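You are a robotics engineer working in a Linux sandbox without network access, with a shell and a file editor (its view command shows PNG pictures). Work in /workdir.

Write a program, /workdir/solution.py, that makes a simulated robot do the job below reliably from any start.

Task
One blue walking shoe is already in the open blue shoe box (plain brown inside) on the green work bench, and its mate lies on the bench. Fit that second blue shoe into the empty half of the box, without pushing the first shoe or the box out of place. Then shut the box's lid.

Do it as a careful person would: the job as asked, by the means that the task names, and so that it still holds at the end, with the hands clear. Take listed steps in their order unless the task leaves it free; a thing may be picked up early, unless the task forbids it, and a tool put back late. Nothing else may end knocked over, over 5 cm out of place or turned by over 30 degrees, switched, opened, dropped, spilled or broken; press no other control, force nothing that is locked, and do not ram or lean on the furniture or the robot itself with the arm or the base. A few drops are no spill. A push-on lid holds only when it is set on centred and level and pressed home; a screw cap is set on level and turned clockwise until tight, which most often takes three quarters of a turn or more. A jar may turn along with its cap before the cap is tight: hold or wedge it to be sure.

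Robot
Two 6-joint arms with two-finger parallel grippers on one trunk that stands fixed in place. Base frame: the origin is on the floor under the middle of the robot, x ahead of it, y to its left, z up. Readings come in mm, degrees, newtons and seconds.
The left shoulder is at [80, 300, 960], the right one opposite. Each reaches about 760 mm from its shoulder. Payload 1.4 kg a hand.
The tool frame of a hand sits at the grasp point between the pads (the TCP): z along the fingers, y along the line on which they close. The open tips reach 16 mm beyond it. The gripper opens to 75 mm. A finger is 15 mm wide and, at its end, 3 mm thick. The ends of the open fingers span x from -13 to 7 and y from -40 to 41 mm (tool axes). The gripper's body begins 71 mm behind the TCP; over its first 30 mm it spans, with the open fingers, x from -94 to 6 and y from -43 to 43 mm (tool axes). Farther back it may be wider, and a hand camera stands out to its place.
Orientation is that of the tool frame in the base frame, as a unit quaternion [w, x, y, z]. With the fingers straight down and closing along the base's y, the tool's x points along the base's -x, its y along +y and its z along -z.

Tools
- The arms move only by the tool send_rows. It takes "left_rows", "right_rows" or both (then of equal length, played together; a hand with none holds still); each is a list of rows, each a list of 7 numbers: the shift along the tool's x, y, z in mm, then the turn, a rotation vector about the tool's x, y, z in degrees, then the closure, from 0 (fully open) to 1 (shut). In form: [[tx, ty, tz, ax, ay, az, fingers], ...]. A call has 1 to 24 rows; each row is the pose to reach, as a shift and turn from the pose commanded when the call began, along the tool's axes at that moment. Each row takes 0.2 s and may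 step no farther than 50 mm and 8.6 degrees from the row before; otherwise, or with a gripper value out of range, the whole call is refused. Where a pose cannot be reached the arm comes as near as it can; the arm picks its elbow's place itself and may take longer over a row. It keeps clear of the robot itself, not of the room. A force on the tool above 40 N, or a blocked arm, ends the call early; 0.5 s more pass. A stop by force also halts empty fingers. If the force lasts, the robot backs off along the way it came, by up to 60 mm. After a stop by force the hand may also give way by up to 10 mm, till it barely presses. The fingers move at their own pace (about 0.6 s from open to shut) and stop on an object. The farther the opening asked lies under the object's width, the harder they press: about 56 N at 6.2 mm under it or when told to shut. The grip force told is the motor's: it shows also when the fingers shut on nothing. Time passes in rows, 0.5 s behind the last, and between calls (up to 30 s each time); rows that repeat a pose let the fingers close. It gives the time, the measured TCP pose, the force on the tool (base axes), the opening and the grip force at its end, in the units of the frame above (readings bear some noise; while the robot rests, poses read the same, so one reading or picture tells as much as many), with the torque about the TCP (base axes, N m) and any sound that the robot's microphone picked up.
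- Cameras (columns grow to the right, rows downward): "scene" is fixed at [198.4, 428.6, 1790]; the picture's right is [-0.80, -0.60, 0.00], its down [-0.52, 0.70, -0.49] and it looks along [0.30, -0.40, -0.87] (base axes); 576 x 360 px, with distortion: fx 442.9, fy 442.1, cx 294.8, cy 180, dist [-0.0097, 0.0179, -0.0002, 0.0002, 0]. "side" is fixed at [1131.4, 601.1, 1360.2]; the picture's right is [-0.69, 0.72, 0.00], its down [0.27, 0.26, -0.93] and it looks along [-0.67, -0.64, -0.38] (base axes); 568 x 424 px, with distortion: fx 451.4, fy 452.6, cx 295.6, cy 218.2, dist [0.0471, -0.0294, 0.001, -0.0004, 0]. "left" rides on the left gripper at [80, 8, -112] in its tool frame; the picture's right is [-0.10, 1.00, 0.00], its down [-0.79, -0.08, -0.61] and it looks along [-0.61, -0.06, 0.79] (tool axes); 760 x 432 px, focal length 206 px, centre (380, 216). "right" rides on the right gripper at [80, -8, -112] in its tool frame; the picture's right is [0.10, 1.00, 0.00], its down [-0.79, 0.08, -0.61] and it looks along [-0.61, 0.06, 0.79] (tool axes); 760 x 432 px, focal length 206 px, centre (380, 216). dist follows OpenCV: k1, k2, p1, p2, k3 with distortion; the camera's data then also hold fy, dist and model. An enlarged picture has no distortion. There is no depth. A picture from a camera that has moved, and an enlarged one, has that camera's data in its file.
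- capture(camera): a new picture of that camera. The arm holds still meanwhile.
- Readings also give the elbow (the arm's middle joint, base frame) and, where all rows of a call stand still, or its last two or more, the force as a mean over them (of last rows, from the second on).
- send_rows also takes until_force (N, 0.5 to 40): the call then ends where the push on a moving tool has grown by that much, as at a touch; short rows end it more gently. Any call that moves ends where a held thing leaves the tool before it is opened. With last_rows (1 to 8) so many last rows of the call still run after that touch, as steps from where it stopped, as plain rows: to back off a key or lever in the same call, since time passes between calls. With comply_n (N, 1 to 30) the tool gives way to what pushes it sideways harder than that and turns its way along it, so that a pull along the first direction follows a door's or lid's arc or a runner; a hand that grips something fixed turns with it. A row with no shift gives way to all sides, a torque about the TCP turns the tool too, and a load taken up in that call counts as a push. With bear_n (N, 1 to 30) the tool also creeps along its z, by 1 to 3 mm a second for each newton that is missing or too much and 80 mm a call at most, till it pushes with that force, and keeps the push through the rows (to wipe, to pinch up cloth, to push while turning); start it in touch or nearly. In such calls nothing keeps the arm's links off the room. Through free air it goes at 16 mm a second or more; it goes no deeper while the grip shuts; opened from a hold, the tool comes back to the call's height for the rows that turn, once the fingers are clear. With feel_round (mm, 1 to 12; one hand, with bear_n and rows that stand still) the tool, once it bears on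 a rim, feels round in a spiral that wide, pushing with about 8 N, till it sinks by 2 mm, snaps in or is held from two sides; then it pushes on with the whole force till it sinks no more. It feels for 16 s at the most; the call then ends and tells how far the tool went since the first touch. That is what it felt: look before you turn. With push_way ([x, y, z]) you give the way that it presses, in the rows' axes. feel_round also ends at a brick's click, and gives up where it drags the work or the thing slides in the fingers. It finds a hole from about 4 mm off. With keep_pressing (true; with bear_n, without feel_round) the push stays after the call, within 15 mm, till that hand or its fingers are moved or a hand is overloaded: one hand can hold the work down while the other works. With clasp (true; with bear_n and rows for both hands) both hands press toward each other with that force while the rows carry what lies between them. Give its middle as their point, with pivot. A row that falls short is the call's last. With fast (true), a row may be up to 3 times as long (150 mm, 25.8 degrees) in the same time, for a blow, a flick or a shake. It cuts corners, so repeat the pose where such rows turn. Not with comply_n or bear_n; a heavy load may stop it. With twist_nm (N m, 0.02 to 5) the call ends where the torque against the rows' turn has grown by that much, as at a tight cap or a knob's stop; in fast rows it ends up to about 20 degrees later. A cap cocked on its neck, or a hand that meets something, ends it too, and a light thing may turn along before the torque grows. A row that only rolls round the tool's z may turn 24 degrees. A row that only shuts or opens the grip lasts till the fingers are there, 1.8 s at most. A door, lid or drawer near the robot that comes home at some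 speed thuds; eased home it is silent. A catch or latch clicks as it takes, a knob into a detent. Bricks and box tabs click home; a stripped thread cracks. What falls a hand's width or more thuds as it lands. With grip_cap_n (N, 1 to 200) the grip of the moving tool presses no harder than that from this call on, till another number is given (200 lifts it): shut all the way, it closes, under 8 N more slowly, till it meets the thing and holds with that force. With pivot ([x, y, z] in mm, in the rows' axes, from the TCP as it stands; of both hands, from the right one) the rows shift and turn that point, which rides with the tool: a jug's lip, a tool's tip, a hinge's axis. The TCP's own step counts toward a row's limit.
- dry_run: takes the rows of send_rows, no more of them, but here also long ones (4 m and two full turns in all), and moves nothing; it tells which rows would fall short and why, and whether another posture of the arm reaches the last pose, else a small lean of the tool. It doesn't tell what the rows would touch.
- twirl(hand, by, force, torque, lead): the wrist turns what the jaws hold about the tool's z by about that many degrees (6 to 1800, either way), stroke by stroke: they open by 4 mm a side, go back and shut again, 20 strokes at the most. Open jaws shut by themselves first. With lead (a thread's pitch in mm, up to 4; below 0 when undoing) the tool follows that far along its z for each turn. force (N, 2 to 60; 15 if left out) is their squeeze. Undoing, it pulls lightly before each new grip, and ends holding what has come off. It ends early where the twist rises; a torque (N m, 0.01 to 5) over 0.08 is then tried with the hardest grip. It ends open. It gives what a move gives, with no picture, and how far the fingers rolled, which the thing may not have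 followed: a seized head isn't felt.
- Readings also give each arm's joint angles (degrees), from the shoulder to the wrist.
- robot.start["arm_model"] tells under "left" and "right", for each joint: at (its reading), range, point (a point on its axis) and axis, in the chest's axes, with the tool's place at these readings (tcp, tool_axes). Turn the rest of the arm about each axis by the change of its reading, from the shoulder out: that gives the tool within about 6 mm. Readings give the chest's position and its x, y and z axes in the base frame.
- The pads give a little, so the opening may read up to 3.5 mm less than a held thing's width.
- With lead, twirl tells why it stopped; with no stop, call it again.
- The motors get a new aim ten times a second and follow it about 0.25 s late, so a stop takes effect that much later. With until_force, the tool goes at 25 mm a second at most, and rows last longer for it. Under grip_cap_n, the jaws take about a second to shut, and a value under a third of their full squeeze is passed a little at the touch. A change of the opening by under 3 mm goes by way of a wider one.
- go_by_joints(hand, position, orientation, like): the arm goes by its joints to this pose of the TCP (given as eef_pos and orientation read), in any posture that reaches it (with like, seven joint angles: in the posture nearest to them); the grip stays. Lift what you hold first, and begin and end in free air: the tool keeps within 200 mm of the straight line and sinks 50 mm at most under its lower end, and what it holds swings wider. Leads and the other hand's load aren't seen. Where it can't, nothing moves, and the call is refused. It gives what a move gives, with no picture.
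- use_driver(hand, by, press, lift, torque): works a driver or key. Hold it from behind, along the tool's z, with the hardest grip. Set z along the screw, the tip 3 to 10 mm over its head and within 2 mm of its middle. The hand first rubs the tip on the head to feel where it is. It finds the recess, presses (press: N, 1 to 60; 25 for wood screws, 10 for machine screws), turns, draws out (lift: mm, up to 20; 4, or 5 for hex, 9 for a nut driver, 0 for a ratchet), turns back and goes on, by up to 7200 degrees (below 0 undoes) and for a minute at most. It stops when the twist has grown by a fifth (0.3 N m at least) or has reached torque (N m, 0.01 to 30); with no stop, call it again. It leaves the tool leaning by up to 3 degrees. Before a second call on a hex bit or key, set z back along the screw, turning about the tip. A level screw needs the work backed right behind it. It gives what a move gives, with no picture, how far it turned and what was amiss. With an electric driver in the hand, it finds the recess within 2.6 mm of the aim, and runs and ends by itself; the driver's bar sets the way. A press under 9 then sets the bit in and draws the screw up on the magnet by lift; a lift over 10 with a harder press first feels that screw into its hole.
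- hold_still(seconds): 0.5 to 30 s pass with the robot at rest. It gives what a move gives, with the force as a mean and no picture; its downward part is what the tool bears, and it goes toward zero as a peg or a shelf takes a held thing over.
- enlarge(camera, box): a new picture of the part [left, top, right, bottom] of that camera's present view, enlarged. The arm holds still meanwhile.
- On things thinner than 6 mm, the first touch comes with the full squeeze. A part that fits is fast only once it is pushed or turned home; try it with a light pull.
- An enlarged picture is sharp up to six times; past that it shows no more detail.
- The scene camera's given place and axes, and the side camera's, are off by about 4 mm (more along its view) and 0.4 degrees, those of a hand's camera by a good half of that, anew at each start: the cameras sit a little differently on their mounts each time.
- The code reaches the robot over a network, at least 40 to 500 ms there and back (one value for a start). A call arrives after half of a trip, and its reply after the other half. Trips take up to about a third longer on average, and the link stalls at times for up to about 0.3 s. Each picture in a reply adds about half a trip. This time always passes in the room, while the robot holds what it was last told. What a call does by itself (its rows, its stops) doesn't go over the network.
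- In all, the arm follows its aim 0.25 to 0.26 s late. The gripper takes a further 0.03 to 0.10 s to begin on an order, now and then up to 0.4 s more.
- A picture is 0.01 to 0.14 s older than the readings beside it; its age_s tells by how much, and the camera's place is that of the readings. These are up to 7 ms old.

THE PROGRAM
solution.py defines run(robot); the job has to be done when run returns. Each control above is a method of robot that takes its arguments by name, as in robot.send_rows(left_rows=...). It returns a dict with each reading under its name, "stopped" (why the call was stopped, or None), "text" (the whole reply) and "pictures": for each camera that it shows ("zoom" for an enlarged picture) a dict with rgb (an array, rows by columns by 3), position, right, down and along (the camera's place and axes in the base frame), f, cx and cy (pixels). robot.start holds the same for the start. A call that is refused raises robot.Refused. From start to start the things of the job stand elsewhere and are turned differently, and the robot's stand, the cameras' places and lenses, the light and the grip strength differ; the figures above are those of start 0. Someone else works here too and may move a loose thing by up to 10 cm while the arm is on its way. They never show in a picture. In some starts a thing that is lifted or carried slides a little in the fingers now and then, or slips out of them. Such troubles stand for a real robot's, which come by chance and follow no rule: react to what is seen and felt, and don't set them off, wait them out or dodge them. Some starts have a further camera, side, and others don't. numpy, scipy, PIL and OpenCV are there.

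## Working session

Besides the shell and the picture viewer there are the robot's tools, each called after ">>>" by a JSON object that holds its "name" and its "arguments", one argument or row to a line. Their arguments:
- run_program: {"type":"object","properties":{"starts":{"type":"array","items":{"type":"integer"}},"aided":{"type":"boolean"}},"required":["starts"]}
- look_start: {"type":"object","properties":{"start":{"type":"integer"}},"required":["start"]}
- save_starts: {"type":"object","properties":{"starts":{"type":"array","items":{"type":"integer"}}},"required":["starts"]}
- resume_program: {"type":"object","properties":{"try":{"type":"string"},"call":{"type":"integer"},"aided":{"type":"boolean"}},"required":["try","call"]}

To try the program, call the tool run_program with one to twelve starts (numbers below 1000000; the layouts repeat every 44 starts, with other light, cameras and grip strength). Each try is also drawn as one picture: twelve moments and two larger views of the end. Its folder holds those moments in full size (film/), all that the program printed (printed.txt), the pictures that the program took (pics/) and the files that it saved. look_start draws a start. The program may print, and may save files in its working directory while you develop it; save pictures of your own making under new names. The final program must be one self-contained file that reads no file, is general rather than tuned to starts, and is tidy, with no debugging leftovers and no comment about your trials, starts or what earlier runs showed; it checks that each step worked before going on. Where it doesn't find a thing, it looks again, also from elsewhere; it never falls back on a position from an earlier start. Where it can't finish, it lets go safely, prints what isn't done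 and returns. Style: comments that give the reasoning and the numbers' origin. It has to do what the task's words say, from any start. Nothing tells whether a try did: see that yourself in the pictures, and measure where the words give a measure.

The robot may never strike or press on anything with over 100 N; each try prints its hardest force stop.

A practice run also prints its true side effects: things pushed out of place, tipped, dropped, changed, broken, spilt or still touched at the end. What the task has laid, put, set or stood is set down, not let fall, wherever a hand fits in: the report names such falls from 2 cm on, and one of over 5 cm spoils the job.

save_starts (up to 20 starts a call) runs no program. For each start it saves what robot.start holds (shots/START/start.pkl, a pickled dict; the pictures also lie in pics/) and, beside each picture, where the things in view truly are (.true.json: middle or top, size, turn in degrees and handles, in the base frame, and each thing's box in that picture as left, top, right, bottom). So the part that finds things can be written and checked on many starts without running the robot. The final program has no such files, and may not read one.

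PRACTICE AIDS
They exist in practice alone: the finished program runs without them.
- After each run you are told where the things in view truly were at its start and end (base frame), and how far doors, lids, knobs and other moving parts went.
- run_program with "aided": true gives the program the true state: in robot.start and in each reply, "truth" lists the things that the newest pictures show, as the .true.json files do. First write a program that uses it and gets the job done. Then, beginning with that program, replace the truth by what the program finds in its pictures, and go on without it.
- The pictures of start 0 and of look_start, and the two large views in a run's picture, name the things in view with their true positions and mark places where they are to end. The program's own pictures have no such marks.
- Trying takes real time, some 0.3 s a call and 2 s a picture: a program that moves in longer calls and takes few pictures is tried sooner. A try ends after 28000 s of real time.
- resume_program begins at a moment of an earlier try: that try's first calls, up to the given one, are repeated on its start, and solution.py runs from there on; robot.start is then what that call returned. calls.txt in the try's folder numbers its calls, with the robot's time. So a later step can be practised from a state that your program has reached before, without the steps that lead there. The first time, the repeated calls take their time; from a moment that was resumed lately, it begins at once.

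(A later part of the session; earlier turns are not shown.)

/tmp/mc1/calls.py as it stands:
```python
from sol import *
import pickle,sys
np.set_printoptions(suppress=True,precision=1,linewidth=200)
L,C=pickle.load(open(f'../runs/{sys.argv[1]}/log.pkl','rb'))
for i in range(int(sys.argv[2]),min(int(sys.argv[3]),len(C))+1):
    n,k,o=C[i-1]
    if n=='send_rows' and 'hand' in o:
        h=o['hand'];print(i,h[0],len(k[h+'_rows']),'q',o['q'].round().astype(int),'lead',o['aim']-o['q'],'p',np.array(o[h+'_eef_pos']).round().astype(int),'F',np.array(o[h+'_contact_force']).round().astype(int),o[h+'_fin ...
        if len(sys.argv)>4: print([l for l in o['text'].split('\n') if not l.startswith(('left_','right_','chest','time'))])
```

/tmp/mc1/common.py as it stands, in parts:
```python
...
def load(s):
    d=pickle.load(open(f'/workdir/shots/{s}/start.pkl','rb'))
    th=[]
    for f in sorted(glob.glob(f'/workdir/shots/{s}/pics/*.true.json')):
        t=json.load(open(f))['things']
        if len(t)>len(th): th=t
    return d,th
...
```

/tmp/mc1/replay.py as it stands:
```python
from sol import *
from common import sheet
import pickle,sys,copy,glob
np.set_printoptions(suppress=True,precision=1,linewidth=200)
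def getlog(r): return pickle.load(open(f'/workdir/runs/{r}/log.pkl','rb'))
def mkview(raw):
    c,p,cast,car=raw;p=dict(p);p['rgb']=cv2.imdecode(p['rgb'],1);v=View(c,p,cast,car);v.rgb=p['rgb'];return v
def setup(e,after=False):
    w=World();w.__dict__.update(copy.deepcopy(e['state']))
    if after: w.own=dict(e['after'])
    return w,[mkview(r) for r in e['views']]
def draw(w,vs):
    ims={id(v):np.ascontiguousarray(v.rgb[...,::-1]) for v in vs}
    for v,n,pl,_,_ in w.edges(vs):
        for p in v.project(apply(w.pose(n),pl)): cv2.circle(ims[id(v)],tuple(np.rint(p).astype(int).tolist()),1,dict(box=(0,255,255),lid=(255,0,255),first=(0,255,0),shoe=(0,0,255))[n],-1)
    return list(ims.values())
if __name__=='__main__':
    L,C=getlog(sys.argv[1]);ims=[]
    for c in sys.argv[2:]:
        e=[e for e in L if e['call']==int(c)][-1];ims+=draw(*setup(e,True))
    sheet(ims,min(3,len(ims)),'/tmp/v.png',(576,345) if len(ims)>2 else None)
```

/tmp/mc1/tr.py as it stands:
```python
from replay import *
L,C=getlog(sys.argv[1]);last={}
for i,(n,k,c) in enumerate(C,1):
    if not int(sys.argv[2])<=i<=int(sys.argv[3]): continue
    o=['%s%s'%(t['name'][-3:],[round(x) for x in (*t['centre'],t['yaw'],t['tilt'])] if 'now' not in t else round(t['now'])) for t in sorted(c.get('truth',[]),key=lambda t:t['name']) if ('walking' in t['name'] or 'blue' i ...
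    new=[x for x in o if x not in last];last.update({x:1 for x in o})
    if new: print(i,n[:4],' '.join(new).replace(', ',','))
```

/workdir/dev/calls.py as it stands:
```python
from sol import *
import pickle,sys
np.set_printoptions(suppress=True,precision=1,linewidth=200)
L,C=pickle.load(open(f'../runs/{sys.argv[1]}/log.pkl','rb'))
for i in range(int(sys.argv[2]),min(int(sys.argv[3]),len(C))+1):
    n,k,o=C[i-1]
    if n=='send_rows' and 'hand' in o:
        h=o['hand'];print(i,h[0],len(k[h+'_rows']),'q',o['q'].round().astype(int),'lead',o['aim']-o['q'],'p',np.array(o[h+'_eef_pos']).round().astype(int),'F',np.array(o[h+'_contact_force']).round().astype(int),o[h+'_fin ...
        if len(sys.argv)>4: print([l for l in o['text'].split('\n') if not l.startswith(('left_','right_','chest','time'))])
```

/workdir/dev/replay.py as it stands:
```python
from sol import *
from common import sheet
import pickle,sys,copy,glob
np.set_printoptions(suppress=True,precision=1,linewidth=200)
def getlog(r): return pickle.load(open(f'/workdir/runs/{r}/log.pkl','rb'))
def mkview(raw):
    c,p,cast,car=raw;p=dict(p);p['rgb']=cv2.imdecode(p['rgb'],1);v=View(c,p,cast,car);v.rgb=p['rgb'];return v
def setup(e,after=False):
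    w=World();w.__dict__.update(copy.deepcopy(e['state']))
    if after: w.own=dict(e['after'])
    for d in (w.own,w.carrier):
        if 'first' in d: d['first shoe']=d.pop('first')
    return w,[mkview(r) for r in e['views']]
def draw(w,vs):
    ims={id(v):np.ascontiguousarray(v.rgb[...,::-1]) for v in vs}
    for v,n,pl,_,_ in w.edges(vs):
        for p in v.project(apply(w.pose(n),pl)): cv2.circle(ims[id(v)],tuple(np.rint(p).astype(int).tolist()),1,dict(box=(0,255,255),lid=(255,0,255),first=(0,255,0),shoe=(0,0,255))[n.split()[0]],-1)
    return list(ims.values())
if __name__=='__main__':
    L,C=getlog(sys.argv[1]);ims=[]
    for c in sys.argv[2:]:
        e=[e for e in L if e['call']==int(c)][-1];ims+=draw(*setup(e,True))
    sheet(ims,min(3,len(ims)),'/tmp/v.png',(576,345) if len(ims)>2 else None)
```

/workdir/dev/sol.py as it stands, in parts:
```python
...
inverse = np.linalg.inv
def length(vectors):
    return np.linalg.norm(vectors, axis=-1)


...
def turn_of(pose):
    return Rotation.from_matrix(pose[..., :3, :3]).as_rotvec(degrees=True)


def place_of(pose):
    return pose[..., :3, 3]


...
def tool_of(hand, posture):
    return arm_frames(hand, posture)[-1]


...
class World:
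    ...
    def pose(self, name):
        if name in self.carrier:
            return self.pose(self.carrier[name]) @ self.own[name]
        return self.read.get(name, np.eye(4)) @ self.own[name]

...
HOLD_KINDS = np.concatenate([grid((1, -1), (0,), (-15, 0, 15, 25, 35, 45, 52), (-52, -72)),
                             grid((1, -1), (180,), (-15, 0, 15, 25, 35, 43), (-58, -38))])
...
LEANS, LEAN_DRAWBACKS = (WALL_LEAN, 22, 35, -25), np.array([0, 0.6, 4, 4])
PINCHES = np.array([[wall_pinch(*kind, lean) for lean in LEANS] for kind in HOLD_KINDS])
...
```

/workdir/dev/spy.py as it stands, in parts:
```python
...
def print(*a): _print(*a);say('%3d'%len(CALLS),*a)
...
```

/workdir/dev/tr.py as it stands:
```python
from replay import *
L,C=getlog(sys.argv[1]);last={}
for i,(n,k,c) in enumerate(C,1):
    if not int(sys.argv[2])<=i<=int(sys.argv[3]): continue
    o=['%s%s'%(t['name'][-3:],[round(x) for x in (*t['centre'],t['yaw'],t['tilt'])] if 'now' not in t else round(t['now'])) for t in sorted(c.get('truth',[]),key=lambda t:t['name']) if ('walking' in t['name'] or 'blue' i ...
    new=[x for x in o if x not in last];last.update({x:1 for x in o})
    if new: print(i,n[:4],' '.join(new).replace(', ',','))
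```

```bash
cd /workdir/dev; export OMP_NUM_THREADS=1 OPENBLAS_NUM_THREADS=1; grep -v look ../runs/017_start88002/dbg.txt | sed -n 4,8p; python calls.py 017_start88002 118 150; python tr.py 017_start88002 103 150 | tr '\n' ';'; echo; grep -v look ../runs/017_start51/dbg.txt;  python calls.py 017_start51 60 80;  python tr.py 017_start51 40 90 | tr '\n' ';'
```

```text
route 1.1 right [-1,0,45,-72,7.0] None 429
102 Looking again: DEV DROP.
route 6.8 left [-1,0,25,-72,35] None 0
134 Looking again: something is in the left hand's way.
route inf None None None 135
121 l 9 q [-14  41  91  11 -24 -32] lead [-0.7  1.5  0.8 -1.1  0.3 -0.3] p [538  85 846] F [-1  3  4] 42.0 
122 l 2 q [-14  41  92  10 -24 -32] lead [-1.1  2.7  1.3 -1.3  0.3  0.1] p [538  85 845] F [-1  3  9] 41.8 
123 l 2 q [-15  41  92   9 -24 -32] lead [-1.5  3.8  1.6 -0.9  0.4  0.3] p [539  84 845] F [ 0  4 14] 41.5 
124 l 2 q [-15  41  92   9 -24 -32] lead [-1.8  4.9  1.8 -0.2  0.4  0.6] p [539  84 844] F [-2  7 15] 41.5 
125 l 5 q [-15  42  92   8 -23 -31] lead [-1.4  4.   1.8  1.1 -0.2  0.1] p [540  81 838] F [-1  5 13] 13.3 
126 l 3 q [-15  40  91  10 -22 -30] lead [-1.2  3.   1.2  4.3 -2.5 -1.4] p [541  86 847] F [0 4 9] 8.7 
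127 l 3 q [-15  40  90  12 -22 -30] lead [-1.2  2.2  1.6  5.8 -4.7 -2.9] p [541  87 851] F [-1  4  6] 7.5 
128 l 2 q [-15  40  90  13 -22 -31] lead [-1.4  1.9  1.9  6.5 -6.7 -3.1] p [540  88 855] F [4 3 5] 6.4 
129 l 2 q [-15  39  91  13 -22 -32] lead [-1.8  1.9  1.9  7.5 -8.1 -3.1] p [539  88 856] F [6 2 5] 6.1 
130 l 2 q [-15  39  91  13 -25 -32] lead [-1.8  2.   1.7  8.2 -6.9 -2.8] p [532  80 859] F [3 3 5] 6.1 
134 l 9 q [-18  39  84  28 -20 -26] lead [-0.2  2.   0.9  8.5 -0.4 -1.9] p [508  74 864] F [-5  3  2] 5.5 
135 l 18 q [  2  29  85  61 -31   9] lead [ 1.2  4.3  2.6 -4.8  9.6  8.7] p [435 232 927] F [ 1 -6 15] 6.7 
139 l 20 q [  8  32  96  35 -25  35] lead [-0.   5.4  3.1 -6.9  3.3  1.6] p [485 308 840] F [-2  1 24] 5.2 
140 l 6 q [  8  33  97  32 -28  31] lead [-1.6  6.3  3.2 -7.  -0.3 -1.4] p [490 302 839] F [-8  6 25] 5.2 
141 l 9 q [ -3  24 112  15 -18  -3] lead [-0.8  0.2  0.8  0.8 -1.6 -0.5] p [473 222 845] F [4 2 1] 5.2 
145 l 11 q [ -7  22 115  14 -13 -11] lead [-0.1  1.9  1.1 -0.4 -0.5 -0.2] p [462 207 846] F [-2  2  8] 5.2 
146 l 2 q [ -7  22 115  11 -12 -11] lead [ 0.4  2.7  1.   1.3  0.  -0.4] p [470 210 842] F [-4  0  9] 5.2 
147 l 2 q [ -6  23 115  11 -12 -11] lead [ 0.8  3.3  0.9  2.7  0.5 -0.5] p [470 211 841] F [-10  -2  10] 5.2 
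148 l 2 q [ -6  23 115  11 -12 -10] lead [ 1.1  3.8  1.2  3.9  1.  -0.8] p [470 212 841] F [-7 -3 10] 5.2 
149 l 2 q [ -6  23 114  12 -12 -10] lead [ 1.2  3.9  2.   4.3  1.8 -1.2] p [470 212 840] F [-8 -3 12] 5.2 
150 l 4 q [ -6  23 114  11 -12 -11] lead [ 1.2  5.   3.   4.   2.5 -1. ] p [470 212 839] F [-4 -3 18] 5.5 
103 send lid99 hoe[600,122,823,2,0] hoe[585,25,823,-177,0];112 send box[586,78,833,-177,0];121 send hoe[600,121,823,2,0];125 send box[586,77,833,-177,0] hoe[602,109,824,3,1] hoe[586,24,823,-177,0];126 send hoe[602,113,828,4,9];127 send hoe[602,115,830,6,13];128 send box[586,76,833,-177,0] hoe[602,115,833,7,18] hoe[586,22,823,-177,0];129 send box[586,75,833,-177,0] hoe[601,115,833,7,19] hoe[585,22,823,-177,0];130 send box[582,66,833,-178,0] lid100 hoe[595,104,835,5,21] hoe[581,12,823,-176,0];131 hold hoe[595,104,835,5,22];134 send box[578,61,833,-177,0] hoe[570,94,836,0,17] hoe[578,7,823,-175,0];135 send box[518,180,834,-177,0] lid101 hoe[487,239,887,-10,21] hoe[518,126,823,-176,0];136 hold box[518,180,833,-177,0] hoe[489,239,885,-10,22];138 capt box[518,181,833,-177,0] hoe[489,239,884,-11,22] hoe[517,126,823,-176,0];139 send box[563,238,833,164,0] lid108 hoe[550,300,825,-29,3] hoe[545,185,823,166,0];140 send box[568,235,833,165,0] hoe[556,300,823,-27,0] hoe[551,182,823,167,0];141 send box[557,197,833,174,0] lid110 hoe[536,243,826,-5,3] hoe[549,143,823,177,0];145 send box[531,195,833,179,0] lid112 hoe[522,235,826,1,3] hoe[526,140,823,-179,0];146 send box[538,196,833,178,0] lid114 hoe[530,235,824,1,2] hoe[533,141,823,-180,0];148 send hoe[531,235,824,1,2];150 send hoe[531,235,824,1,1] hoe[534,141,823,-180,0];
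route 0.4 right [1,0,25,-72,7.0] None 1137
# 37 ['heard: thud']
 38 Looking again: DEV DROP.
route 2.2 right [1,0,25,-72,22] None 0
 71 Looking again: something is in the right hand's way.
route 0.4 right [1,0,25,-72,7.0] None 995
# 149 ['heard: thud']
169 Done: both shoes are in the box, and its lid is shut.
cpu 147 calls 169
60 r 8 q [24 50 71 31 12 21] lead [ 0.2  0.9  0.2 -0.2 -0.2  0.1] p [530 -40 829] F [ 0 -1  1] 42.2 
61 r 1 q [24 50 72 30 12 21] lead [ 0.1  1.3  0.3  0.5 -0.2  0.3] p [531 -38 827] F [5 2 3] 42.2 
62 r 1 q [24 50 72 30 11 21] lead [0.1 1.6 0.3 1.3 0.  0.4] p [531 -38 827] F [ 0 -1  3] 42.2 
63 r 1 q [24 50 72 30 11 21] lead [0.1 1.9 0.4 2.  0.2 0.5] p [530 -39 827] F [-4 -1  4] 42.1 
64 r 5 q [24 49 72 30 10 20] lead [0.3 2.6 0.6 1.6 1.6 1.1] p [535 -43 833] F [-4 -3  6] 5.9 
65 r 2 q [24 49 70 33 11 21] lead [0.4 1.7 0.2 3.2 2.5 1.3] p [531 -42 838] F [ 0 -1  2] 5.9 
66 r 2 q [24 49 69 35 11 21] lead [0.6 0.7 0.4 3.6 2.9 1.4] p [529 -42 840] F [-3 -2  1] 5.9 
67 r 1 q [24 49 69 35 11 21] lead [ 0.7 -0.   0.4  4.   3.3  1.2] p [528 -41 841] F [ 3 -1  0] 5.9 
71 r 9 q [28 48 72 36  3 17] lead [ 0.3 -1.1  0.7  0.2  0.2  0. ] p [507 -37 829] F [ 2  1 -1] 8.1 
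72 r 20 q [ 13  16 112  32  -5  29] lead [ 0.1 -1.2  0.1 -1.9 -0.7  0.1] p [ 417 -213  870] F [ 6  1 -1] 4.5 
76 r 14 q [ 16  17 124  10 -14  28] lead [ 0.1  0.1 -0.2 -1.9 -1.1 -0.2] p [ 434 -211  832] F [0 0 0] 4.5 
77 r 1 q [ 16  18 124  10 -14  28] lead [ 0.   0.1 -0.5 -1.9 -1.1 -0.3] p [ 432 -213  824] F [ 0 -1  0] 4.5 
78 r 2 q [ 16  19 124   8 -14  28] lead [-0.   0.  -0.  -2.3 -1.  -0.4] p [ 435 -212  820] F [-3 -1  0] 4.5 
79 r 4 q [ 16  19 124   8 -14  28] lead [ 0.   0.   0.3 -0.3 -0.  -0.1] p [ 434 -212  820] F [3 1 1] 4.5 
80 r 5 q [ 16  19 124   8 -14  28] lead [ 0.   0.   0.3 -0.3 -0.  -0. ] p [ 434 -213  819] F [1 1 0] 24.4 
40 hold lid150 hoe[598,-58,823,9,0];47 send box[595,-7,833,10,0] hoe[588,45,823,10,0];64 send hoe[601,-61,831,4,13];65 send hoe[597,-60,833,4,14];66 send hoe[595,-59,834,5,15];67 send hoe[594,-59,834,4,15] hoe[588,46,823,10,0];71 send hoe[575,-49,826,10,2];72 send box[594,-7,833,10,0] hoe[463,-256,854,-21,12] hoe[587,45,823,10,0];76 send hoe[481,-255,833,-20,1];77 send hoe[479,-257,825,-20,1];78 send hoe[482,-257,821,-20,1];80 send hoe[482,-257,819,-20,0];
```

```bash
cd /workdir/dev; export OMP_NUM_THREADS=1 OPENBLAS_NUM_THREADS=1; cat > leads.py <<'E'
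from replay import *
for r in sorted(sum((glob.glob(f'../runs/{a}*/log.pkl') for a in sys.argv[1:]),[])):
    L,C=pickle.load(open(r,'rb'));o=[]
    for i,(n,k,c) in enumerate(C,1):
        if 'aim' in c:
            l=c['aim']-c['q'];h=c['hand']
            if np.abs(l).max()>3.1: o.append('%d(%dr g%.0f z%.0f j%d %.1f)'%(i,len(k[h+'_rows']),c[h+'_finger_gap'],c[h+'_eef_pos'][2],np.abs(l).argmax(),l[np.abs(l).argmax()]))
    if o: print(r[8:-8],*o)
E
python leads.py 010 011 012 013 015; for r in 010_start16 011_start27 012_start29 010_start26; do grep route ../runs/$r/dbg.txt | tail -1; done
```

```text
010_start16 26(2r g38 z842 j1 3.3) 27(2r g38 z841 j1 4.5) 28(2r g38 z841 j1 5.9) 29(2r g38 z840 j1 6.8) 30(5r g6 z832 j1 6.1) 31(7r g5 z838 j4 4.2)
010_start26 22(2r g38 z838 j3 3.4) 23(2r g38 z837 j3 4.9) 24(2r g38 z837 j3 5.3) 25(5r g7 z833 j3 4.9)
011_start27 29(6r g37 z866 j3 6.7) 87(15r g0 z922 j3 -3.3)
012_start29 45(2r g42 z829 j3 3.3) 46(2r g42 z829 j3 5.4) 47(5r g8 z826 j3 4.7)
012_start31 35(4r g4 z975 j3 -3.7) 45(1r g4 z856 j3 -3.2)
013_start52 87(9r g6 z852 j3 -3.5) 127(3r g6 z967 j3 -3.1)
013_start53 74(2r g6 z836 j3 -3.9) 104(5r g7 z838 j3 -4.2) 123(8r g7 z916 j3 -3.2) 124(1r g7 z910 j3 -3.3) 130(4r g6 z853 j3 -4.1) 134(1r g24 z918 j2 3.2)
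013_start54 49(13r g8 z860 j3 -3.9)
015_start352008 142(8r g4 z899 j3 -3.2) 143(1r g4 z893 j3 -3.1)
015_start748017 208(1r g7 z860 j3 -3.3) 209(4r g7 z848 j3 -3.1)
route 2.1 right [ -1 180  43 -38  22] None 933
route 1.4 right [ -1   0  45 -72   7] None 1002
route 0.5 right [  1 180  43 -38   7] None 408
route 0.8 right [ -1   0  45 -72   7] None 182
```

```bash
cd /workdir/dev; export OMP_NUM_THREADS=1 OPENBLAS_NUM_THREADS=1; cat > x3.py <<'E'
from replay import *
D={0:[],1:[]};P=[]
for r in sorted(glob.glob('../runs/01[0-5]*/log.pkl')):
    L,C=pickle.load(open(r,'rb'));kinds=[l.split(' right ')[-1].split(' left ')[-1].split(']')[0]+']' for l in open(r[:-7]+'dbg.txt') if l.startswith('route')]
    prev=None
    for i,(n,k,c) in enumerate(C,1):
        if 'aim' in c:
            h=c['hand']
            if c[h+'_eef_pos'][2]>875: D[int(c['held']==h)].append(c['aim']-c['q'])
            if prev is not None and 36<prev[h+'_finger_gap']<44 and c[h+'_finger_gap']<15 and c[h+'_eef_pos'][2]<870:
                e=[e for e in L if e['call']<i][-1];w,_=setup({**e,'views':[]},True);T=inverse(w.pose('shoe'))@tool_of(h,prev['q'])@w.own[h]
                d=length(turn_of((inverse(T)@PINCHES).reshape(-1,4,4))).reshape(-1,4)+length(place_of(PINCHES)-place_of(T))/2;a,b=np.unravel_index(d.argmin(),d.shape)
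                P.append((*HOLD_KINDS[a][1:],HOLD_KINDS[a][0],LEANS[b],T[2,3],prev[h+'_contact_force'][2],np.abs(prev['aim']-prev['q']).max(),c[h+'_finger_gap']))
            prev=c
for k in D: print(k,len(D[k]),np.percentile(np.abs(D[k]),99,axis=0),np.abs(D[k]).max(0))
import itertools
for k,g in itertools.groupby(sorted(P),key=lambda p:p[:5]): print(np.array(k,int),*['z%.0f F%.0f L%.1f g%.0f;'%p[5:] for p in g])
E
python x3.py
```

```text
0 883 [0.9 1.5 1.7 1.7 1.  1.2] [1.1 2.  3.2 3.3 1.8 1.9]
1 264 [0.6 2.1 2.3 3.2 2.2 0.9] [0.7 2.3 2.7 3.7 2.4 1.2]
[  0   0 -72   1   7] z45 F2 L0.5 g8; z46 F2 L0.5 g8; z49 F2 L0.7 g8;
[  0  15 -72  -1   7] z45 F1 L0.7 g7;
[  0  15 -72   1   7] z45 F2 L0.5 g8; z46 F2 L0.7 g7;
[  0  15 -52  -1 -25] z47 F2 L0.7 g7;
[  0  25 -72   1   7] z44 F1 L0.6 g8; z45 F-2 L0.7 g7; z45 F3 L0.6 g8; z47 F2 L0.5 g5;
[  0  25 -52  -1   7] z47 F2 L0.7 g7;
[  0  25 -52   1   7] z44 F-1 L0.5 g7;
[  0  35 -72   1   7] z45 F2 L0.6 g7; z46 F1 L0.6 g7; z46 F3 L0.6 g6; z46 F3 L0.5 g7; z46 F2 L0.5 g5; z47 F1 L0.7 g6;
[  0  35 -52  -1   7] z47 F2 L0.8 g6;
[  0  45 -72  -1   7] z48 F4 L2.5 g7; z48 F2 L2.2 g7; z48 F2 L1.5 g7; z49 F5 L1.9 g7; z50 F3 L1.7 g7; z51 F13 L2.8 g7; z51 F7 L5.3 g7;
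[  0  45 -72   1   7] z48 F2 L1.3 g4; z50 F5 L2.6 g6;
[180  15 -58   1   7] z49 F2 L0.9 g6;
[180  15 -38  -1  22] z48 F2 L0.8 g6;
[180  15 -38   1  22] z50 F4 L2.4 g6;
[180  25 -38  -1  22] z52 F8 L2.7 g8;
[180  35 -38  -1   7] z47 F3 L0.8 g8; z48 F2 L1.5 g8;
[180  43 -58  -1   7] z43 F-0 L0.7 g8; z44 F1 L0.7 g8; z44 F2 L0.6 g7; z45 F1 L0.7 g7; z46 F3 L0.7 g8; z47 F3 L0.6 g7;
[180  43 -58   1   7] z44 F0 L0.5 g7; z45 F-0 L0.6 g8; z47 F1 L0.8 g7; z47 F3 L0.6 g7;
[180  43 -38  -1   7] z50 F4 L1.7 g8; z50 F5 L1.9 g9; z50 F6 L3.0 g7;
[180  43 -38  -1  22] z59 F19 L6.8 g6;
[180  43 -38   1   7] z52 F2 L5.4 g8;
```

```bash
cd /workdir/dev; ls; wc -l src/*; cat build.sh; cat src/g_job.py
```

```text
build.sh
calib.py
calls.py
colors.py
common.py
dbg.py
ed.py
feas.py
fillrings.py
fitshoe.py
geo.py
holds.py
leads.py
mc.py
replay.py
shoe.pkl
sim.py
sol.py
spy.py
src
t_find.py
t_lid.py
t_lid2.py
t_route.py
tr.py
vis0.py
x1.py
x2.py
x3.py
x_base.py
   95 src/a_geometry.py
  141 src/b_shapes.py
   99 src/c_arm.py
  462 src/d_vision.py
  354 src/e_plan.py
  125 src/f_robot.py
  433 src/g_job.py
 1709 total
# sh build.sh [spy|noside] [drop]: writes dev/sol.py and ../solution.py (with the logging wrapper if asked; drop = let the shoe fall once, to test recovery)
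cd /workdir/dev; cat src/[a-z]_*.py > sol.py; cp sol.py ../solution.py
if [ -n "$1" ]; then echo "NOSIDE='$1'=='noside';MODE='$2';DROP=MODE in('drop','dropin')" >> ../solution.py; cat spy.py >> ../solution.py; fi
# ---------------------------------------------------------------------------------------------
# The job
# ---------------------------------------------------------------------------------------------

BLOCKS = {"box": WALL_BLOCKS, "lid": LID_BLOCKS, "first shoe": SHOE_BLOCKS, "shoe": SHOE_BLOCKS}
# Postures beside the trunk, out of the cameras' way, and postures for a hand to look over the bench.
PARKED = {hand: np.array([55.0 * side, -12, 102, 65, 0, 0]) for hand, side in SIDE.items()}
LOOKOUTS = grid(range(-60, 61, 20), (-10, 5, 20), (50, 65, 80), (80,), (-25, 0, 25), range(-100, 101, 50))
OVER_OPEN_LID = 1060.0      # a TCP this high clears the box even if the box has not been found yet
# Evidence along an outline: a missing thing gives under 0.3, one in place 0.5 to 0.9.  A box that
# is a little way off may give 0.5 too, as its edges run alike.
SURE, CLEAR = 0.42, 0.6
WALL_GAP = (0.8, 15.0)  # the opening reads about 7 mm on the curved collar, 2 on its very edge and 0 on nothing
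HIGHEST_HOLD = 60.0     # of the TCP over the sole: higher up, the pads have little of the wall left
ROUNDS = 12             # the longest route takes five rounds; the rest are for setbacks


class Job:
    def __init__(self, robot):
        self.world = World()
        self.arms = Arms(robot, self.world)
        self.eyes = Eyes(robot, self.world)
        self.troubles = (Trouble, robot.Refused)
        self.taken_from = np.eye(4)     # the shoe's pose when it was last taken up
        self.last_touched = None        # where a hand last had the shoe, and so may have toppled it
        self.slipped = False
        self.way_out = None             # for a hand close to the work: a pose to which it can go back straight
        self.to_do = ["the second shoe is not in the box", "the lid is not shut"]

    # --- Going about

    @property
    def holder(self):
        return self.world.carrier.get("shoe")

    def hold(self):
        """The held shoe in the frame of the tool as it is read."""
        return self.world.own[self.holder] @ self.world.own["shoe"]

    def as_read(self, hand, tool):
        """What the tool has to read for it to be truly at this pose."""
        return tool @ inverse(self.world.own[hand])

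    def room(self, hand=None, but=()):
        """The obstacles: the trunk, the things that are not held and, for a given hand, the other arm."""
        things = self.world.things(["shoe"] if self.holder else [])
        blocks = [(pose, BLOCKS[name]) for name, (_, pose) in things.items() if name not in but]
        work = [*things.values(), (RIGHT_SHOE, self.taken_from)]
        outline = np.concatenate([apply(pose, mesh.points) for mesh, pose in work])
        return Room([(np.eye(4), TRUNK_BLOCKS)] + blocks, outline, self.world.arm(OTHER[hand]) if hand else None)

    def go(self, hand, posture):
        """Takes the arm to a posture, well clear of everything."""
        world, room, loaded = self.world, self.room(hand), self.holder == hand

        def gaps(postures):
            rows = room.around_arm(hand, postures, world.gaps[hand])
            if loaded:
                shoes = tool_of(hand, postures) @ self.hold()
                heights, inside = height_of(shoes), read_map(world.inside, place_of(shoes @ shift(SHOE_MIDDLE)))
                # The shoe may slip at any time, so it is best carried over the bench and low.  These two
                # wishes count a tenth: only the widest margin keeps it 50 mm inside and under 250 mm.
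                rows += room.around_shoe(shoes) + [heights - LOW_THINGS, 30 + inside / 10, 60 - heights / 10]
            return np.array(rows)

        way = WayFinder(gaps, world.postures[hand], posture, world.random).find()
        self.way_out = None
        self.arms.follow(hand, way, STEADY if loaded else BRISK)

    def park(self):
        """Takes both hands out of the way, first the one that has less far to go."""
        away = {hand: travel(self.world.postures[hand], PARKED[hand]) for hand in SIDE}
        for hand in sorted(SIDE, key=away.get):
            if away[hand] > 60:
                self.go(hand, PARKED[hand])

    # --- Looking

    def look(self, *groups, hand=None):
        """Fits all to close-ups of these groups of things, and to what the hand sees."""
        self.arms.rest()
        views = [view for group in groups for view in self.eyes.close_ups(*group)]
        return self.world.fit(views + self.eyes.whole([hand] if hand else []))

    def guesses(self, name, hand):
        """Searches the fixed cameras' pictures, or a hand's, for a thing, and pauses at each guess at its pose."""
        world, views = self.world, self.eyes.whole([hand] if hand else self.eyes.fixed)
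        find = {"box": world.find_box, "first shoe": world.find_first_shoe, "shoe": world.find_shoe}[name]
        if find(views):
            yield
        if name == "shoe" and self.last_touched is not None and world.find_toppled_shoe(views, self.last_touched):
            # A fixed camera's whole picture tells the place, but is too coarse to tell which way up it lies.
            if not hand:
                world.find_toppled_shoe(self.eyes.close_ups("shoe"), place_of(world.pose("shoe") @ shift(SHOE_MIDDLE)))
            yield

    def search(self, name, hand=None, to_beat=0.0):
        """Tells whether a search finds a thing, and a closer look bears that out."""
        best, found = (max(SURE, to_beat), dict(self.world.own)), False
        for _ in self.guesses(name, hand):
            seen = agreement(self.look([name], hand=hand), name)
            if seen > best[0]:
                best, found = (seen, dict(self.world.own)), True
            if seen > CLEAR:
                break
        self.world.own = best[1]
        return found

    def lookouts(self, points):
        """Each hand with each lookout that it can take, and how well it sees these points from there."""
        for hand in SIDE:
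            view, gap, tools = self.eyes.at_start[hand], self.world.gaps[hand], tool_of(hand, LOOKOUTS)
            free = (self.room(hand).for_arm(hand, LOOKOUTS, gap) > 2 * ROOMY) & (tools[:, 2, 3] > OVER_OPEN_LID)
            for posture, tool in zip(LOOKOUTS[free], tools[free]):
                view.pose = tool @ view.mount
                seen = self.world.in_sight(view, points, arm_balls(hand, posture, gap), ["shoe", "first shoe"])
                whole = view.shows(view.project(points), 50)
                yield hand, posture, seen * whole / length(points - view.eye)

    def search_from_above(self, name):
        """Searches with the hands' cameras: first where the thing last was, and what was out of sight so far."""
        world = self.world
        points = grid(range(300, 800, 50), range(-600, 601, 50), [BENCH_Z + 50])
        worth = np.ones(len(points))
        if name in world.things():
            worth[length(points - place_of(world.pose(name))) < 130] = 20
        for camera in self.eyes.fixed:
            worth[world.in_sight(self.eyes.at_start[camera], points, world.robot(), ["shoe"])] /= 5
        for _ in range(3):
            hand, posture, sight = max(self.lookouts(points), key=lambda lookout: lookout[2] @ worth)
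            self.go(hand, posture)
            self.arms.rest()
            seen = self.search(name, hand)
            self.park()
            if seen:
                return
            worth[sight > 0] /= 10
        raise Trouble(f"the {name} is nowhere to be seen")

    def survey(self, *names):
        """Makes sure where these things are, with the arms out of the way: someone may have moved them."""
        self.park()
        found = self.look(*[[name] for name in names if name in self.world.own])
        for name in names:
            seen = agreement(found, name)
            if seen < CLEAR and not self.search(name, to_beat=seen) and seen < SURE:
                self.search_from_above(name)

    def expect(self, name, found):
        """Breaks off a step if a thing is not seen in its place, or is seen better in another."""
        world, seen = self.world, agreement(found, name)
        if seen < CLEAR:
            before, points = dict(world.own), MESHES[name].points
            self.search(name, to_beat=seen)
            if seen < SURE or length(apply(world.own[name], points) - apply(before[name], points)).max() > ROOMY:
                raise Trouble(f"the {name} is no longer where it was")
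            world.own = before

    def see_lid(self):
        """The lid's angle, wherever in its swing it has come to rest."""
        self.world.find_lid(self.eyes.whole(self.eyes.fixed))
        self.look(["box", "lid"])
        return self.world.lid_angle

    # --- The shoe

    def goals(self):
        """The middle of the room beside the first shoe, with the toe to either end."""
        world = self.world
        by_first = world.own["first shoe"][1, 3] + world.empty_half * SHOE_SURFACE[..., 1].max()
        by_wall = world.empty_half * (BOX_Y - CARD_THICKNESS)
        return world.pose("box") @ shift([0, (by_first + by_wall) / 2, CARD_THICKNESS]) @ about(Z, [0, 180])

    def shoe_is_in(self):
        """Whether it lies in the empty half, under the rim and, give or take the fit's 5 mm, within the walls."""
        shoe = inverse(self.world.pose("box")) @ self.world.pose("shoe")
        x, y, z = apply(shoe, RIGHT_SHOE.points).T
        within_walls = np.abs(x).max() < BOX_X + 5 and np.abs(y).max() < BOX_Y + 5
        return within_walls and y.mean() * self.world.empty_half > 0 and z.max() < BOX_H

    def spots(self):
        """Poses on bare bench at which the shoe may be set down."""
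        spots = on_bench(*grid(np.arange(280, 720, 25), np.arange(-500, 501, 30), np.arange(0, 360, 20)).T)
        # Toe and heel may jut out over what is not seen, such as the bench's edge.
        spots = spots[read_map(self.world.bare, apply(spots, SHOE_SURFACE[1] * [0.85, 1, 1])).min(1) > 0.5]
        room = self.room(but=["shoe"])
        return spots[np.minimum(room.for_shoe(spots), room.for_shoe(shift(ABOVE_PINCH * Z) @ spots)) > ROOMY]

    def plan(self):
        """The best route, and whether the lid has to be raised out of its way first."""
        self.world.map_bench(self.eyes.whole(["scene"])[0])

        def route():
            return best_route(self.room(but=["shoe"]), self.world.pose("shoe"), self.goals(), self.spots())

        angle, as_it_is = self.world.lid_angle, route()
        if as_it_is.cost > EXTRA_STEP + 1 and angle > LID_UPRIGHT + 20:
            self.world.lid_angle = LID_UPRIGHT
            raised = route()
            self.world.lid_angle = angle
            if raised.cost + EXTRA_STEP < as_it_is.cost:
                return raised, True
        if not np.isfinite(as_it_is.cost):
            raise Trouble("no hand can bring the shoe into the box from where it lies")
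        return as_it_is, False

    def take(self, route, height):
        """Pinches the shoe's collar and lifts it so high."""
        world, arms, hand, pinch = self.world, self.arms, route.hand, route.pinch

        def waiting():
            return self.as_read(hand, above(world.pose("shoe"), pinch))

        arms.grip(hand, PINCH_GAP)
        # The hand's error changes with its posture, so it is measured afresh, 40 mm short and then on the spot.
        world.own[hand] = np.eye(4)
        self.go(hand, nearest_posture(hand, waiting() @ shift(-40 * Z)))
        for _ in range(2):
            self.expect("shoe", self.look(["shoe"], hand=hand))
            arms.settle(hand, waiting(), 3)
        self.taken_from, self.way_out = world.pose("shoe"), (hand, waiting())
        self.last_touched, tool = place_of(self.taken_from), self.as_read(hand, self.taken_from @ pinch)
        arms.settle(hand, tool, 3)
        arms.grip(hand, 0)
        if not WALL_GAP[0] < world.gaps[hand] < WALL_GAP[1]:
            arms.grip(hand, PINCH_GAP)
            raise Trouble("the fingers missed the collar")
        world.carrier["shoe"], world.own["shoe"], self.way_out = hand, route.hold, None
        self.lift(hand, tool, height)
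        self.check_hold(["shoe"])
        if inverse(world.own["shoe"])[2, 3] > HIGHEST_HOLD:
            raise Trouble("the shoe has slid to the fingers' ends")

    def lift(self, hand, tool, height=ABOVE_PINCH):
        """Goes straight up from a pose.  The load has just changed, so the first move ends well off."""
        self.arms.slide(hand, shift(height * Z) @ tool)
        self.arms.settle(hand, shift(height * Z) @ tool, 7)

    def still_held(self):
        if self.holder and self.world.gaps[self.holder] < WALL_GAP[0]:
            self.note_release()
            self.slipped = True
        return self.holder is not None

    def check_hold(self, *groups):
        """Sees how the shoe sits in the fingers: it turns as it is taken up, and it may slide."""
        found = self.look(*groups, hand=self.holder)
        if not self.still_held():
            raise Trouble("the shoe slipped out of the fingers")
        return found

    def way_down(self, goals):
        cost, tools = best_descent(self.room(), self.holder, self.hold(), goals)
        if not np.isfinite(cost):
            raise Trouble("the arm cannot set the shoe down there with this hold")
        return tools

    def note_release(self):
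        """The shoe is expected to stand right under where it was held."""
        shoe = self.world.pose("shoe")
        del self.world.carrier["shoe"]
        self.world.own["shoe"] = stood_up(shoe)
        self.last_touched = place_of(shoe)

    def set_down(self, tools):
        """Ends a way down with the shoe's weight off the arm, opens, and goes back up."""
        hand, arms = self.holder, self.arms
        arms.settle(hand, tools[-2], 3)
        arms.slide(hand, tools[-1], GENTLE / 2)
        # The arm is aimed high by its sag under the shoe, and would spring up by that much on opening.
        arms.send(hand, np.linspace(arms.aims[hand], nearest_posture(hand, tools[-1]), 5)[1:])
        self.release()

    def release(self):
        hand, self.way_out = self.holder, None
        self.note_release()
        self.arms.grip(hand, RELEASE_GAP)
        self.lift(hand, self.world.read[hand])

    def put_on_bench(self, spot):
        self.go(self.holder, posture_for(self.holder, self.way_down([spot])[0]))
        self.check_hold(["shoe"])
        tools = self.way_down([spot])
        self.arms.follow(self.holder, posture_for(self.holder, tools[:-1]), GENTLE)
        self.set_down(tools)

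    def put_in_box(self):
        """Lowers the shoe in stages, with a look before each.  Tells whether it is then seen to lie in the box."""
        hand = self.holder
        self.go(hand, posture_for(hand, self.way_down(self.goals())[0]))
        for first, last in ((0, 1), (1, 5), (5, DESCENT_STEPS - 1)):
            self.expect("box", self.check_hold(["box", "shoe"]))
            tools = self.way_down(self.goals())
            self.way_out = hand, tools[0]
            self.arms.follow(hand, posture_for(hand, tools[first:last]), GENTLE)
            self.arms.settle(hand, tools[last - 1], 3)
        self.set_down(tools)
        self.world.own["shoe"] = shift(CARD_THICKNESS * Z) @ self.world.own["shoe"]
        return agreement(self.look(["box"], hand=hand), "shoe") > CLEAR and self.shoe_is_in()

    def reseat(self):
        """A shoe that slipped into the box lies anyhow.  Where a hand fits in, it lifts it and sets it straight."""
        shoe = self.world.pose("shoe")
        goal = max(self.goals(), key=lambda goal: goal[:3, 0] @ shoe[:3, 0])
        route = best_route(self.room(but=["shoe"]), shoe, [goal], [])
        if np.isfinite(route.cost):
            self.take(route, OVER_RIM)
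            self.set_down(self.way_down([goal]))

    def carry(self, route):
        """Brings the shoe one leg on.  Tells whether it is then seen to lie in the box."""
        shoe, height = self.world.pose("shoe"), ABOVE_PINCH
        if (np.abs(place_of(inverse(self.world.pose("box")) @ shoe))[:2] < (BOX_X, BOX_Y)).all():
            height = max(height, BOX_H + OVER_RIM - height_of(shoe))
        self.take(route, height)
        if route.stop is None:
            return self.put_in_box()
        self.put_on_bench(route.stop)
        return False

    def box_the_shoe(self):
        """One round of work on the shoe.  Tells whether it is seen to lie in the box."""
        # The first shoe is sought only while its mate cannot be in the box, where it could be taken for it.
        self.survey(*(["box", "first shoe", "shoe"] if self.last_touched is None else ["box", "shoe"]))
        slipped, self.slipped = self.slipped, False
        if self.shoe_is_in():
            if slipped:
                self.reseat()
            return not slipped
        route, lid_first = self.plan()
        if lid_first:
            self.push_lid(LID_UPRIGHT)
            return False
        return self.carry(route)

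    # --- The lid

    def push_lid(self, angle):
        """Swings the lid to this angle with the hand that can do it best, and sees where it stays."""
        world, arms = self.world, self.arms
        room, box = self.room(but=["lid"]), world.pose("box")
        pushes = {hand: lid_push(room, hand, box, world.lid_angle, angle) for hand in SIDE}
        hand = min(SIDE, key=lambda hand: pushes[hand][0])
        if pushes[hand][1] is None:
            raise Trouble("the lid is out of reach")
        way = inverse(box) @ pushes[hand][1]
        arms.grip(hand, 0)
        self.go(hand, nearest_posture(hand, box @ way[0] @ shift(-45 * Z)))
        self.expect("box", self.look(["box", "lid"], hand=hand))
        tools = self.as_read(hand, world.pose("box") @ way)
        try:
            arms.settle(hand, tools[0], 4)
            arms.follow(hand, [nearest_posture(hand, tool) for tool in tools[1:]], GENTLE)
            world.lid_angle = angle if angle > LID_TIPPED else 0
        finally:
            arms.rest(1)
            self.see_lid()

    def shut_the_lid(self):
        """One round of work on the lid.  Tells whether it is seen to be shut."""
        self.survey("box")
        angle = self.see_lid()
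        if angle > LID_SHUT:
            # A lid that has stuck on its way down is pushed right home.
            self.push_lid(LID_TIPPED if angle > LID_TIPPED + PUSH_STEP else 0)
        return angle <= LID_SHUT

    # --- The whole

    def free_hands(self):
        """After a setback, the hand draws back from the work and sets down a shoe that it still holds."""
        with contextlib.suppress(*self.troubles):
            if self.way_out:
                self.arms.slide(*self.way_out)
        self.way_out = None
        if not self.still_held():
            return
        spots = np.concatenate([[stood_up(self.taken_from)], self.spots()])
        cost = pinch_cost(self.room(), self.holder, spots, inverse(self.hold()))
        cost += length(place_of(spots) - place_of(self.taken_from)) / 200
        for spot in spots[np.argsort(cost)[:4]]:
            with contextlib.suppress(*self.troubles):
                self.put_on_bench(spot)
            if not self.still_held():
                return
        self.put_straight_down()

    def put_straight_down(self):
        """The last resort: lowers the held shoe onto whatever lies under it, and lets go."""
        hand, shoe = self.holder, self.world.pose("shoe")
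        steps = shift(np.outer(-np.arange(0, max(height_of(shoe), 1), 3), Z))
        gaps = self.room().for_shoe(steps @ shoe)
        lowest = np.argmax(np.r_[gaps < min(0, gaps[0]) - 3, True]) - 1
        with contextlib.suppress(*self.troubles):
            self.set_down(steps[[max(lowest - 5, 0), lowest]] @ self.world.read[hand])
        # Where the way down was blocked, the shoe already rests on something.
        if self.holder:
            self.release()

    def persist(self, step):
        """Repeats a step till it has worked, unless it meets the same trouble time after time."""
        troubles = []
        for _ in range(ROUNDS):
            try:
                if step():
                    return
                troubles.clear()
            except self.troubles as trouble:
                print(f"Looking again: {trouble}.")
                self.free_hands()
                troubles.append(str(trouble))
                if troubles.count(str(trouble)) == 4:
                    raise
        raise Trouble("it did not work in several tries")

    def work(self):
        # A first search comes before any move, so that the arms keep clear of the box from the start.
        if self.search("box"):
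            self.search("shoe")
        for step in (self.box_the_shoe, self.shut_the_lid):
            self.persist(step)
            self.to_do.pop(0)


def run(robot):
    job = Job(robot)
    try:
        job.work()
        print("Done: both shoes are in the box, and its lid is shut.")
    except job.troubles as trouble:
        print(f"Not done: {' and '.join(job.to_do)}.  The reason: {trouble}.")
        with contextlib.suppress(*job.troubles):
            job.park()
```

```bash
cd /workdir/dev; cat src/f_robot.py
```

```text
# ---------------------------------------------------------------------------------------------
# Moving and looking
# ---------------------------------------------------------------------------------------------

# A row may step 50 mm and 8.6 degrees, so a degree of turn counts as 5.5 mm.
BRISK, STEADY, GENTLE = 36.0, 22.0, 9.0     # mm a row: with an empty hand, with the shoe, close to things
MOST_ROWS = 24
MOST_LEAD = 10.0                            # degrees; friction and the shoe's weight make half of that
MOST_FRICTION = 16.0                        # mm; friction alone keeps the tool off by half of that
SMALL_TURNS = grid(*[np.arange(-12, 13, 2)] * 3)


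def nearest_posture(hand, tool):
    """The posture for a tool pose.  Where a limit is in the way, the tool keeps its place and turns a little."""
    postures = posture_for(hand, turned_in_place(tool, SMALL_TURNS))
    best = np.argmin(length(SMALL_TURNS) - 10 * np.minimum(slack_of(postures), 0))
    return postures[best].clip(LOWEST, HIGHEST)


class Arms:
    """Moves the arms.  Their joints are soft, so each aim is kept as far ahead of the reading as it last was."""

    def __init__(self, robot, world):
        self.robot, self.world = robot, world
        self.note(robot.start)
        self.aims, self.gaps = dict(world.postures), dict(world.gaps)

    def note(self, reply):
        """Takes over the readings of a reply."""
        for hand in SIDE:
            tool = shift(reply[f"{hand}_eef_pos"])
            tool[:3, :3] = Rotation.from_quat(np.roll(reply[f"{hand}_orientation"], -1)).as_matrix()
            self.world.read[hand], self.world.postures[hand] = tool, posture_for(hand, tool)
            self.world.gaps[hand] = reply[f"{hand}_finger_gap"]

    def rest(self, seconds=0.5):
        self.note(self.robot.hold_still(seconds=seconds))

    def lead(self, hand):
        return self.aims[hand] - self.world.postures[hand]

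    def rows(self, hand, aims):
        steps = inverse(tool_of(hand, self.aims[hand])) @ tool_of(hand, aims)
        closure = np.full(len(aims), np.clip(1 - self.gaps[hand] / FULL_GAP, 0, 1))
        return {f"{hand}_rows": np.c_[place_of(steps), turn_of(steps), closure].tolist()}

    def send(self, hand, aims):
        """Sends a row for each of these postures."""
        for part in np.array_split(aims, -(-len(aims) // MOST_ROWS)):
            reply = self.robot.send_rows(**self.rows(hand, part))
            self.note(reply)
            self.aims[hand] = part[-1]
            if reply["stopped"] or np.abs(self.lead(hand)).max() > MOST_LEAD:
                self.give_in(hand, reply)

    def give_in(self, hand, reply):
        """Aims the arm at where it is.  The robot does so by itself, unless the arm was softly held back."""
        posture = self.world.postures[hand]
        if not reply["stopped"] and "out of reach" not in reply["text"]:
            self.note(self.robot.send_rows(**self.rows(hand, np.linspace(self.aims[hand], posture, MOST_ROWS))))
        self.aims[hand] = posture
        raise Trouble(f"the {hand} arm did not get there ({reply['stopped'] or 'it fell short'})")

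    def follow(self, hand, postures, pace):
        """Goes through these postures, straight in the joints, at an even pace of the tool."""
        corners = np.array([self.world.postures[hand], *postures]) + self.lead(hand)
        fine = np.concatenate([joint_steps(a, b, 4) for a, b in zip(corners, corners[1:])])
        tools = tool_of(hand, fine)
        steps = inverse(tools[:-1]) @ tools[1:]
        self.send(hand, spaced(fine, np.maximum(length(place_of(steps)), 5.5 * length(turn_of(steps))), pace)[1:])

    def slide(self, hand, tool, pace=GENTLE):
        """Goes straight till the tool reads this pose."""
        self.follow(hand, [nearest_posture(hand, step) for step in between(self.world.read[hand], tool, 5)[1:]], pace)

    def settle(self, hand, tool, tolerance):
        """Goes straight to a pose, and again where friction or a load has kept the arm off it."""
        tool, before = tool_of(hand, nearest_posture(hand, tool)), np.inf
        for _ in range(4):
            off = inverse(tool) @ self.world.read[hand]
            distance = length(place_of(off))
            if distance < tolerance and length(turn_of(off)) < tolerance / 2:
                return
            if distance > max(MOST_FRICTION, before / 2):
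                raise Trouble(f"something is in the {hand} hand's way")
            self.slide(hand, tool)
            before = distance

    def grip(self, hand, gap):
        """Sets the opening; five rows give the fingers the second that they need."""
        self.gaps[hand] = gap
        self.send(hand, np.tile(self.aims[hand], (5, 1)))


class Eyes:
    """Takes pictures and turns them into views."""

    def __init__(self, robot, world):
        self.robot, self.world = robot, world
        pictures = robot.start["pictures"]
        self.fixed = [camera for camera in ("scene", "side") if camera in pictures]
        world.read.update({camera: shift(pictures[camera]["position"]) for camera in self.fixed})
        self.casts = {camera: colour_cast(picture) for camera, picture in pictures.items()}
        self.at_start = {camera: self.view(camera, picture) for camera, picture in pictures.items()}

    def view(self, camera, picture):
        return View(camera, picture, self.casts[camera], self.world.read[camera])

    def whole(self, cameras):
        return [self.view(camera, self.robot.capture(camera=camera)["pictures"][camera]) for camera in cameras]

    def close_ups(self, *names):
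        """An enlarged view of these things together from each fixed camera that has them in sight."""
        points = np.concatenate([apply(self.world.pose(name), MESHES[name].points) for name in names])
        views = []
        for camera in self.fixed:
            whole = self.at_start[camera]
            pixels = whole.project(points)
            low, high = np.maximum(pixels.min(0) - 12, 0), np.minimum(pixels.max(0) + 12, whole.size)
            if (high - low > 30).all():
                reply = self.robot.enlarge(camera=camera, box=[int(side) for side in (*low, *high)])
                views.append(self.view(camera, reply["pictures"]["zoom"]))
        return views
```

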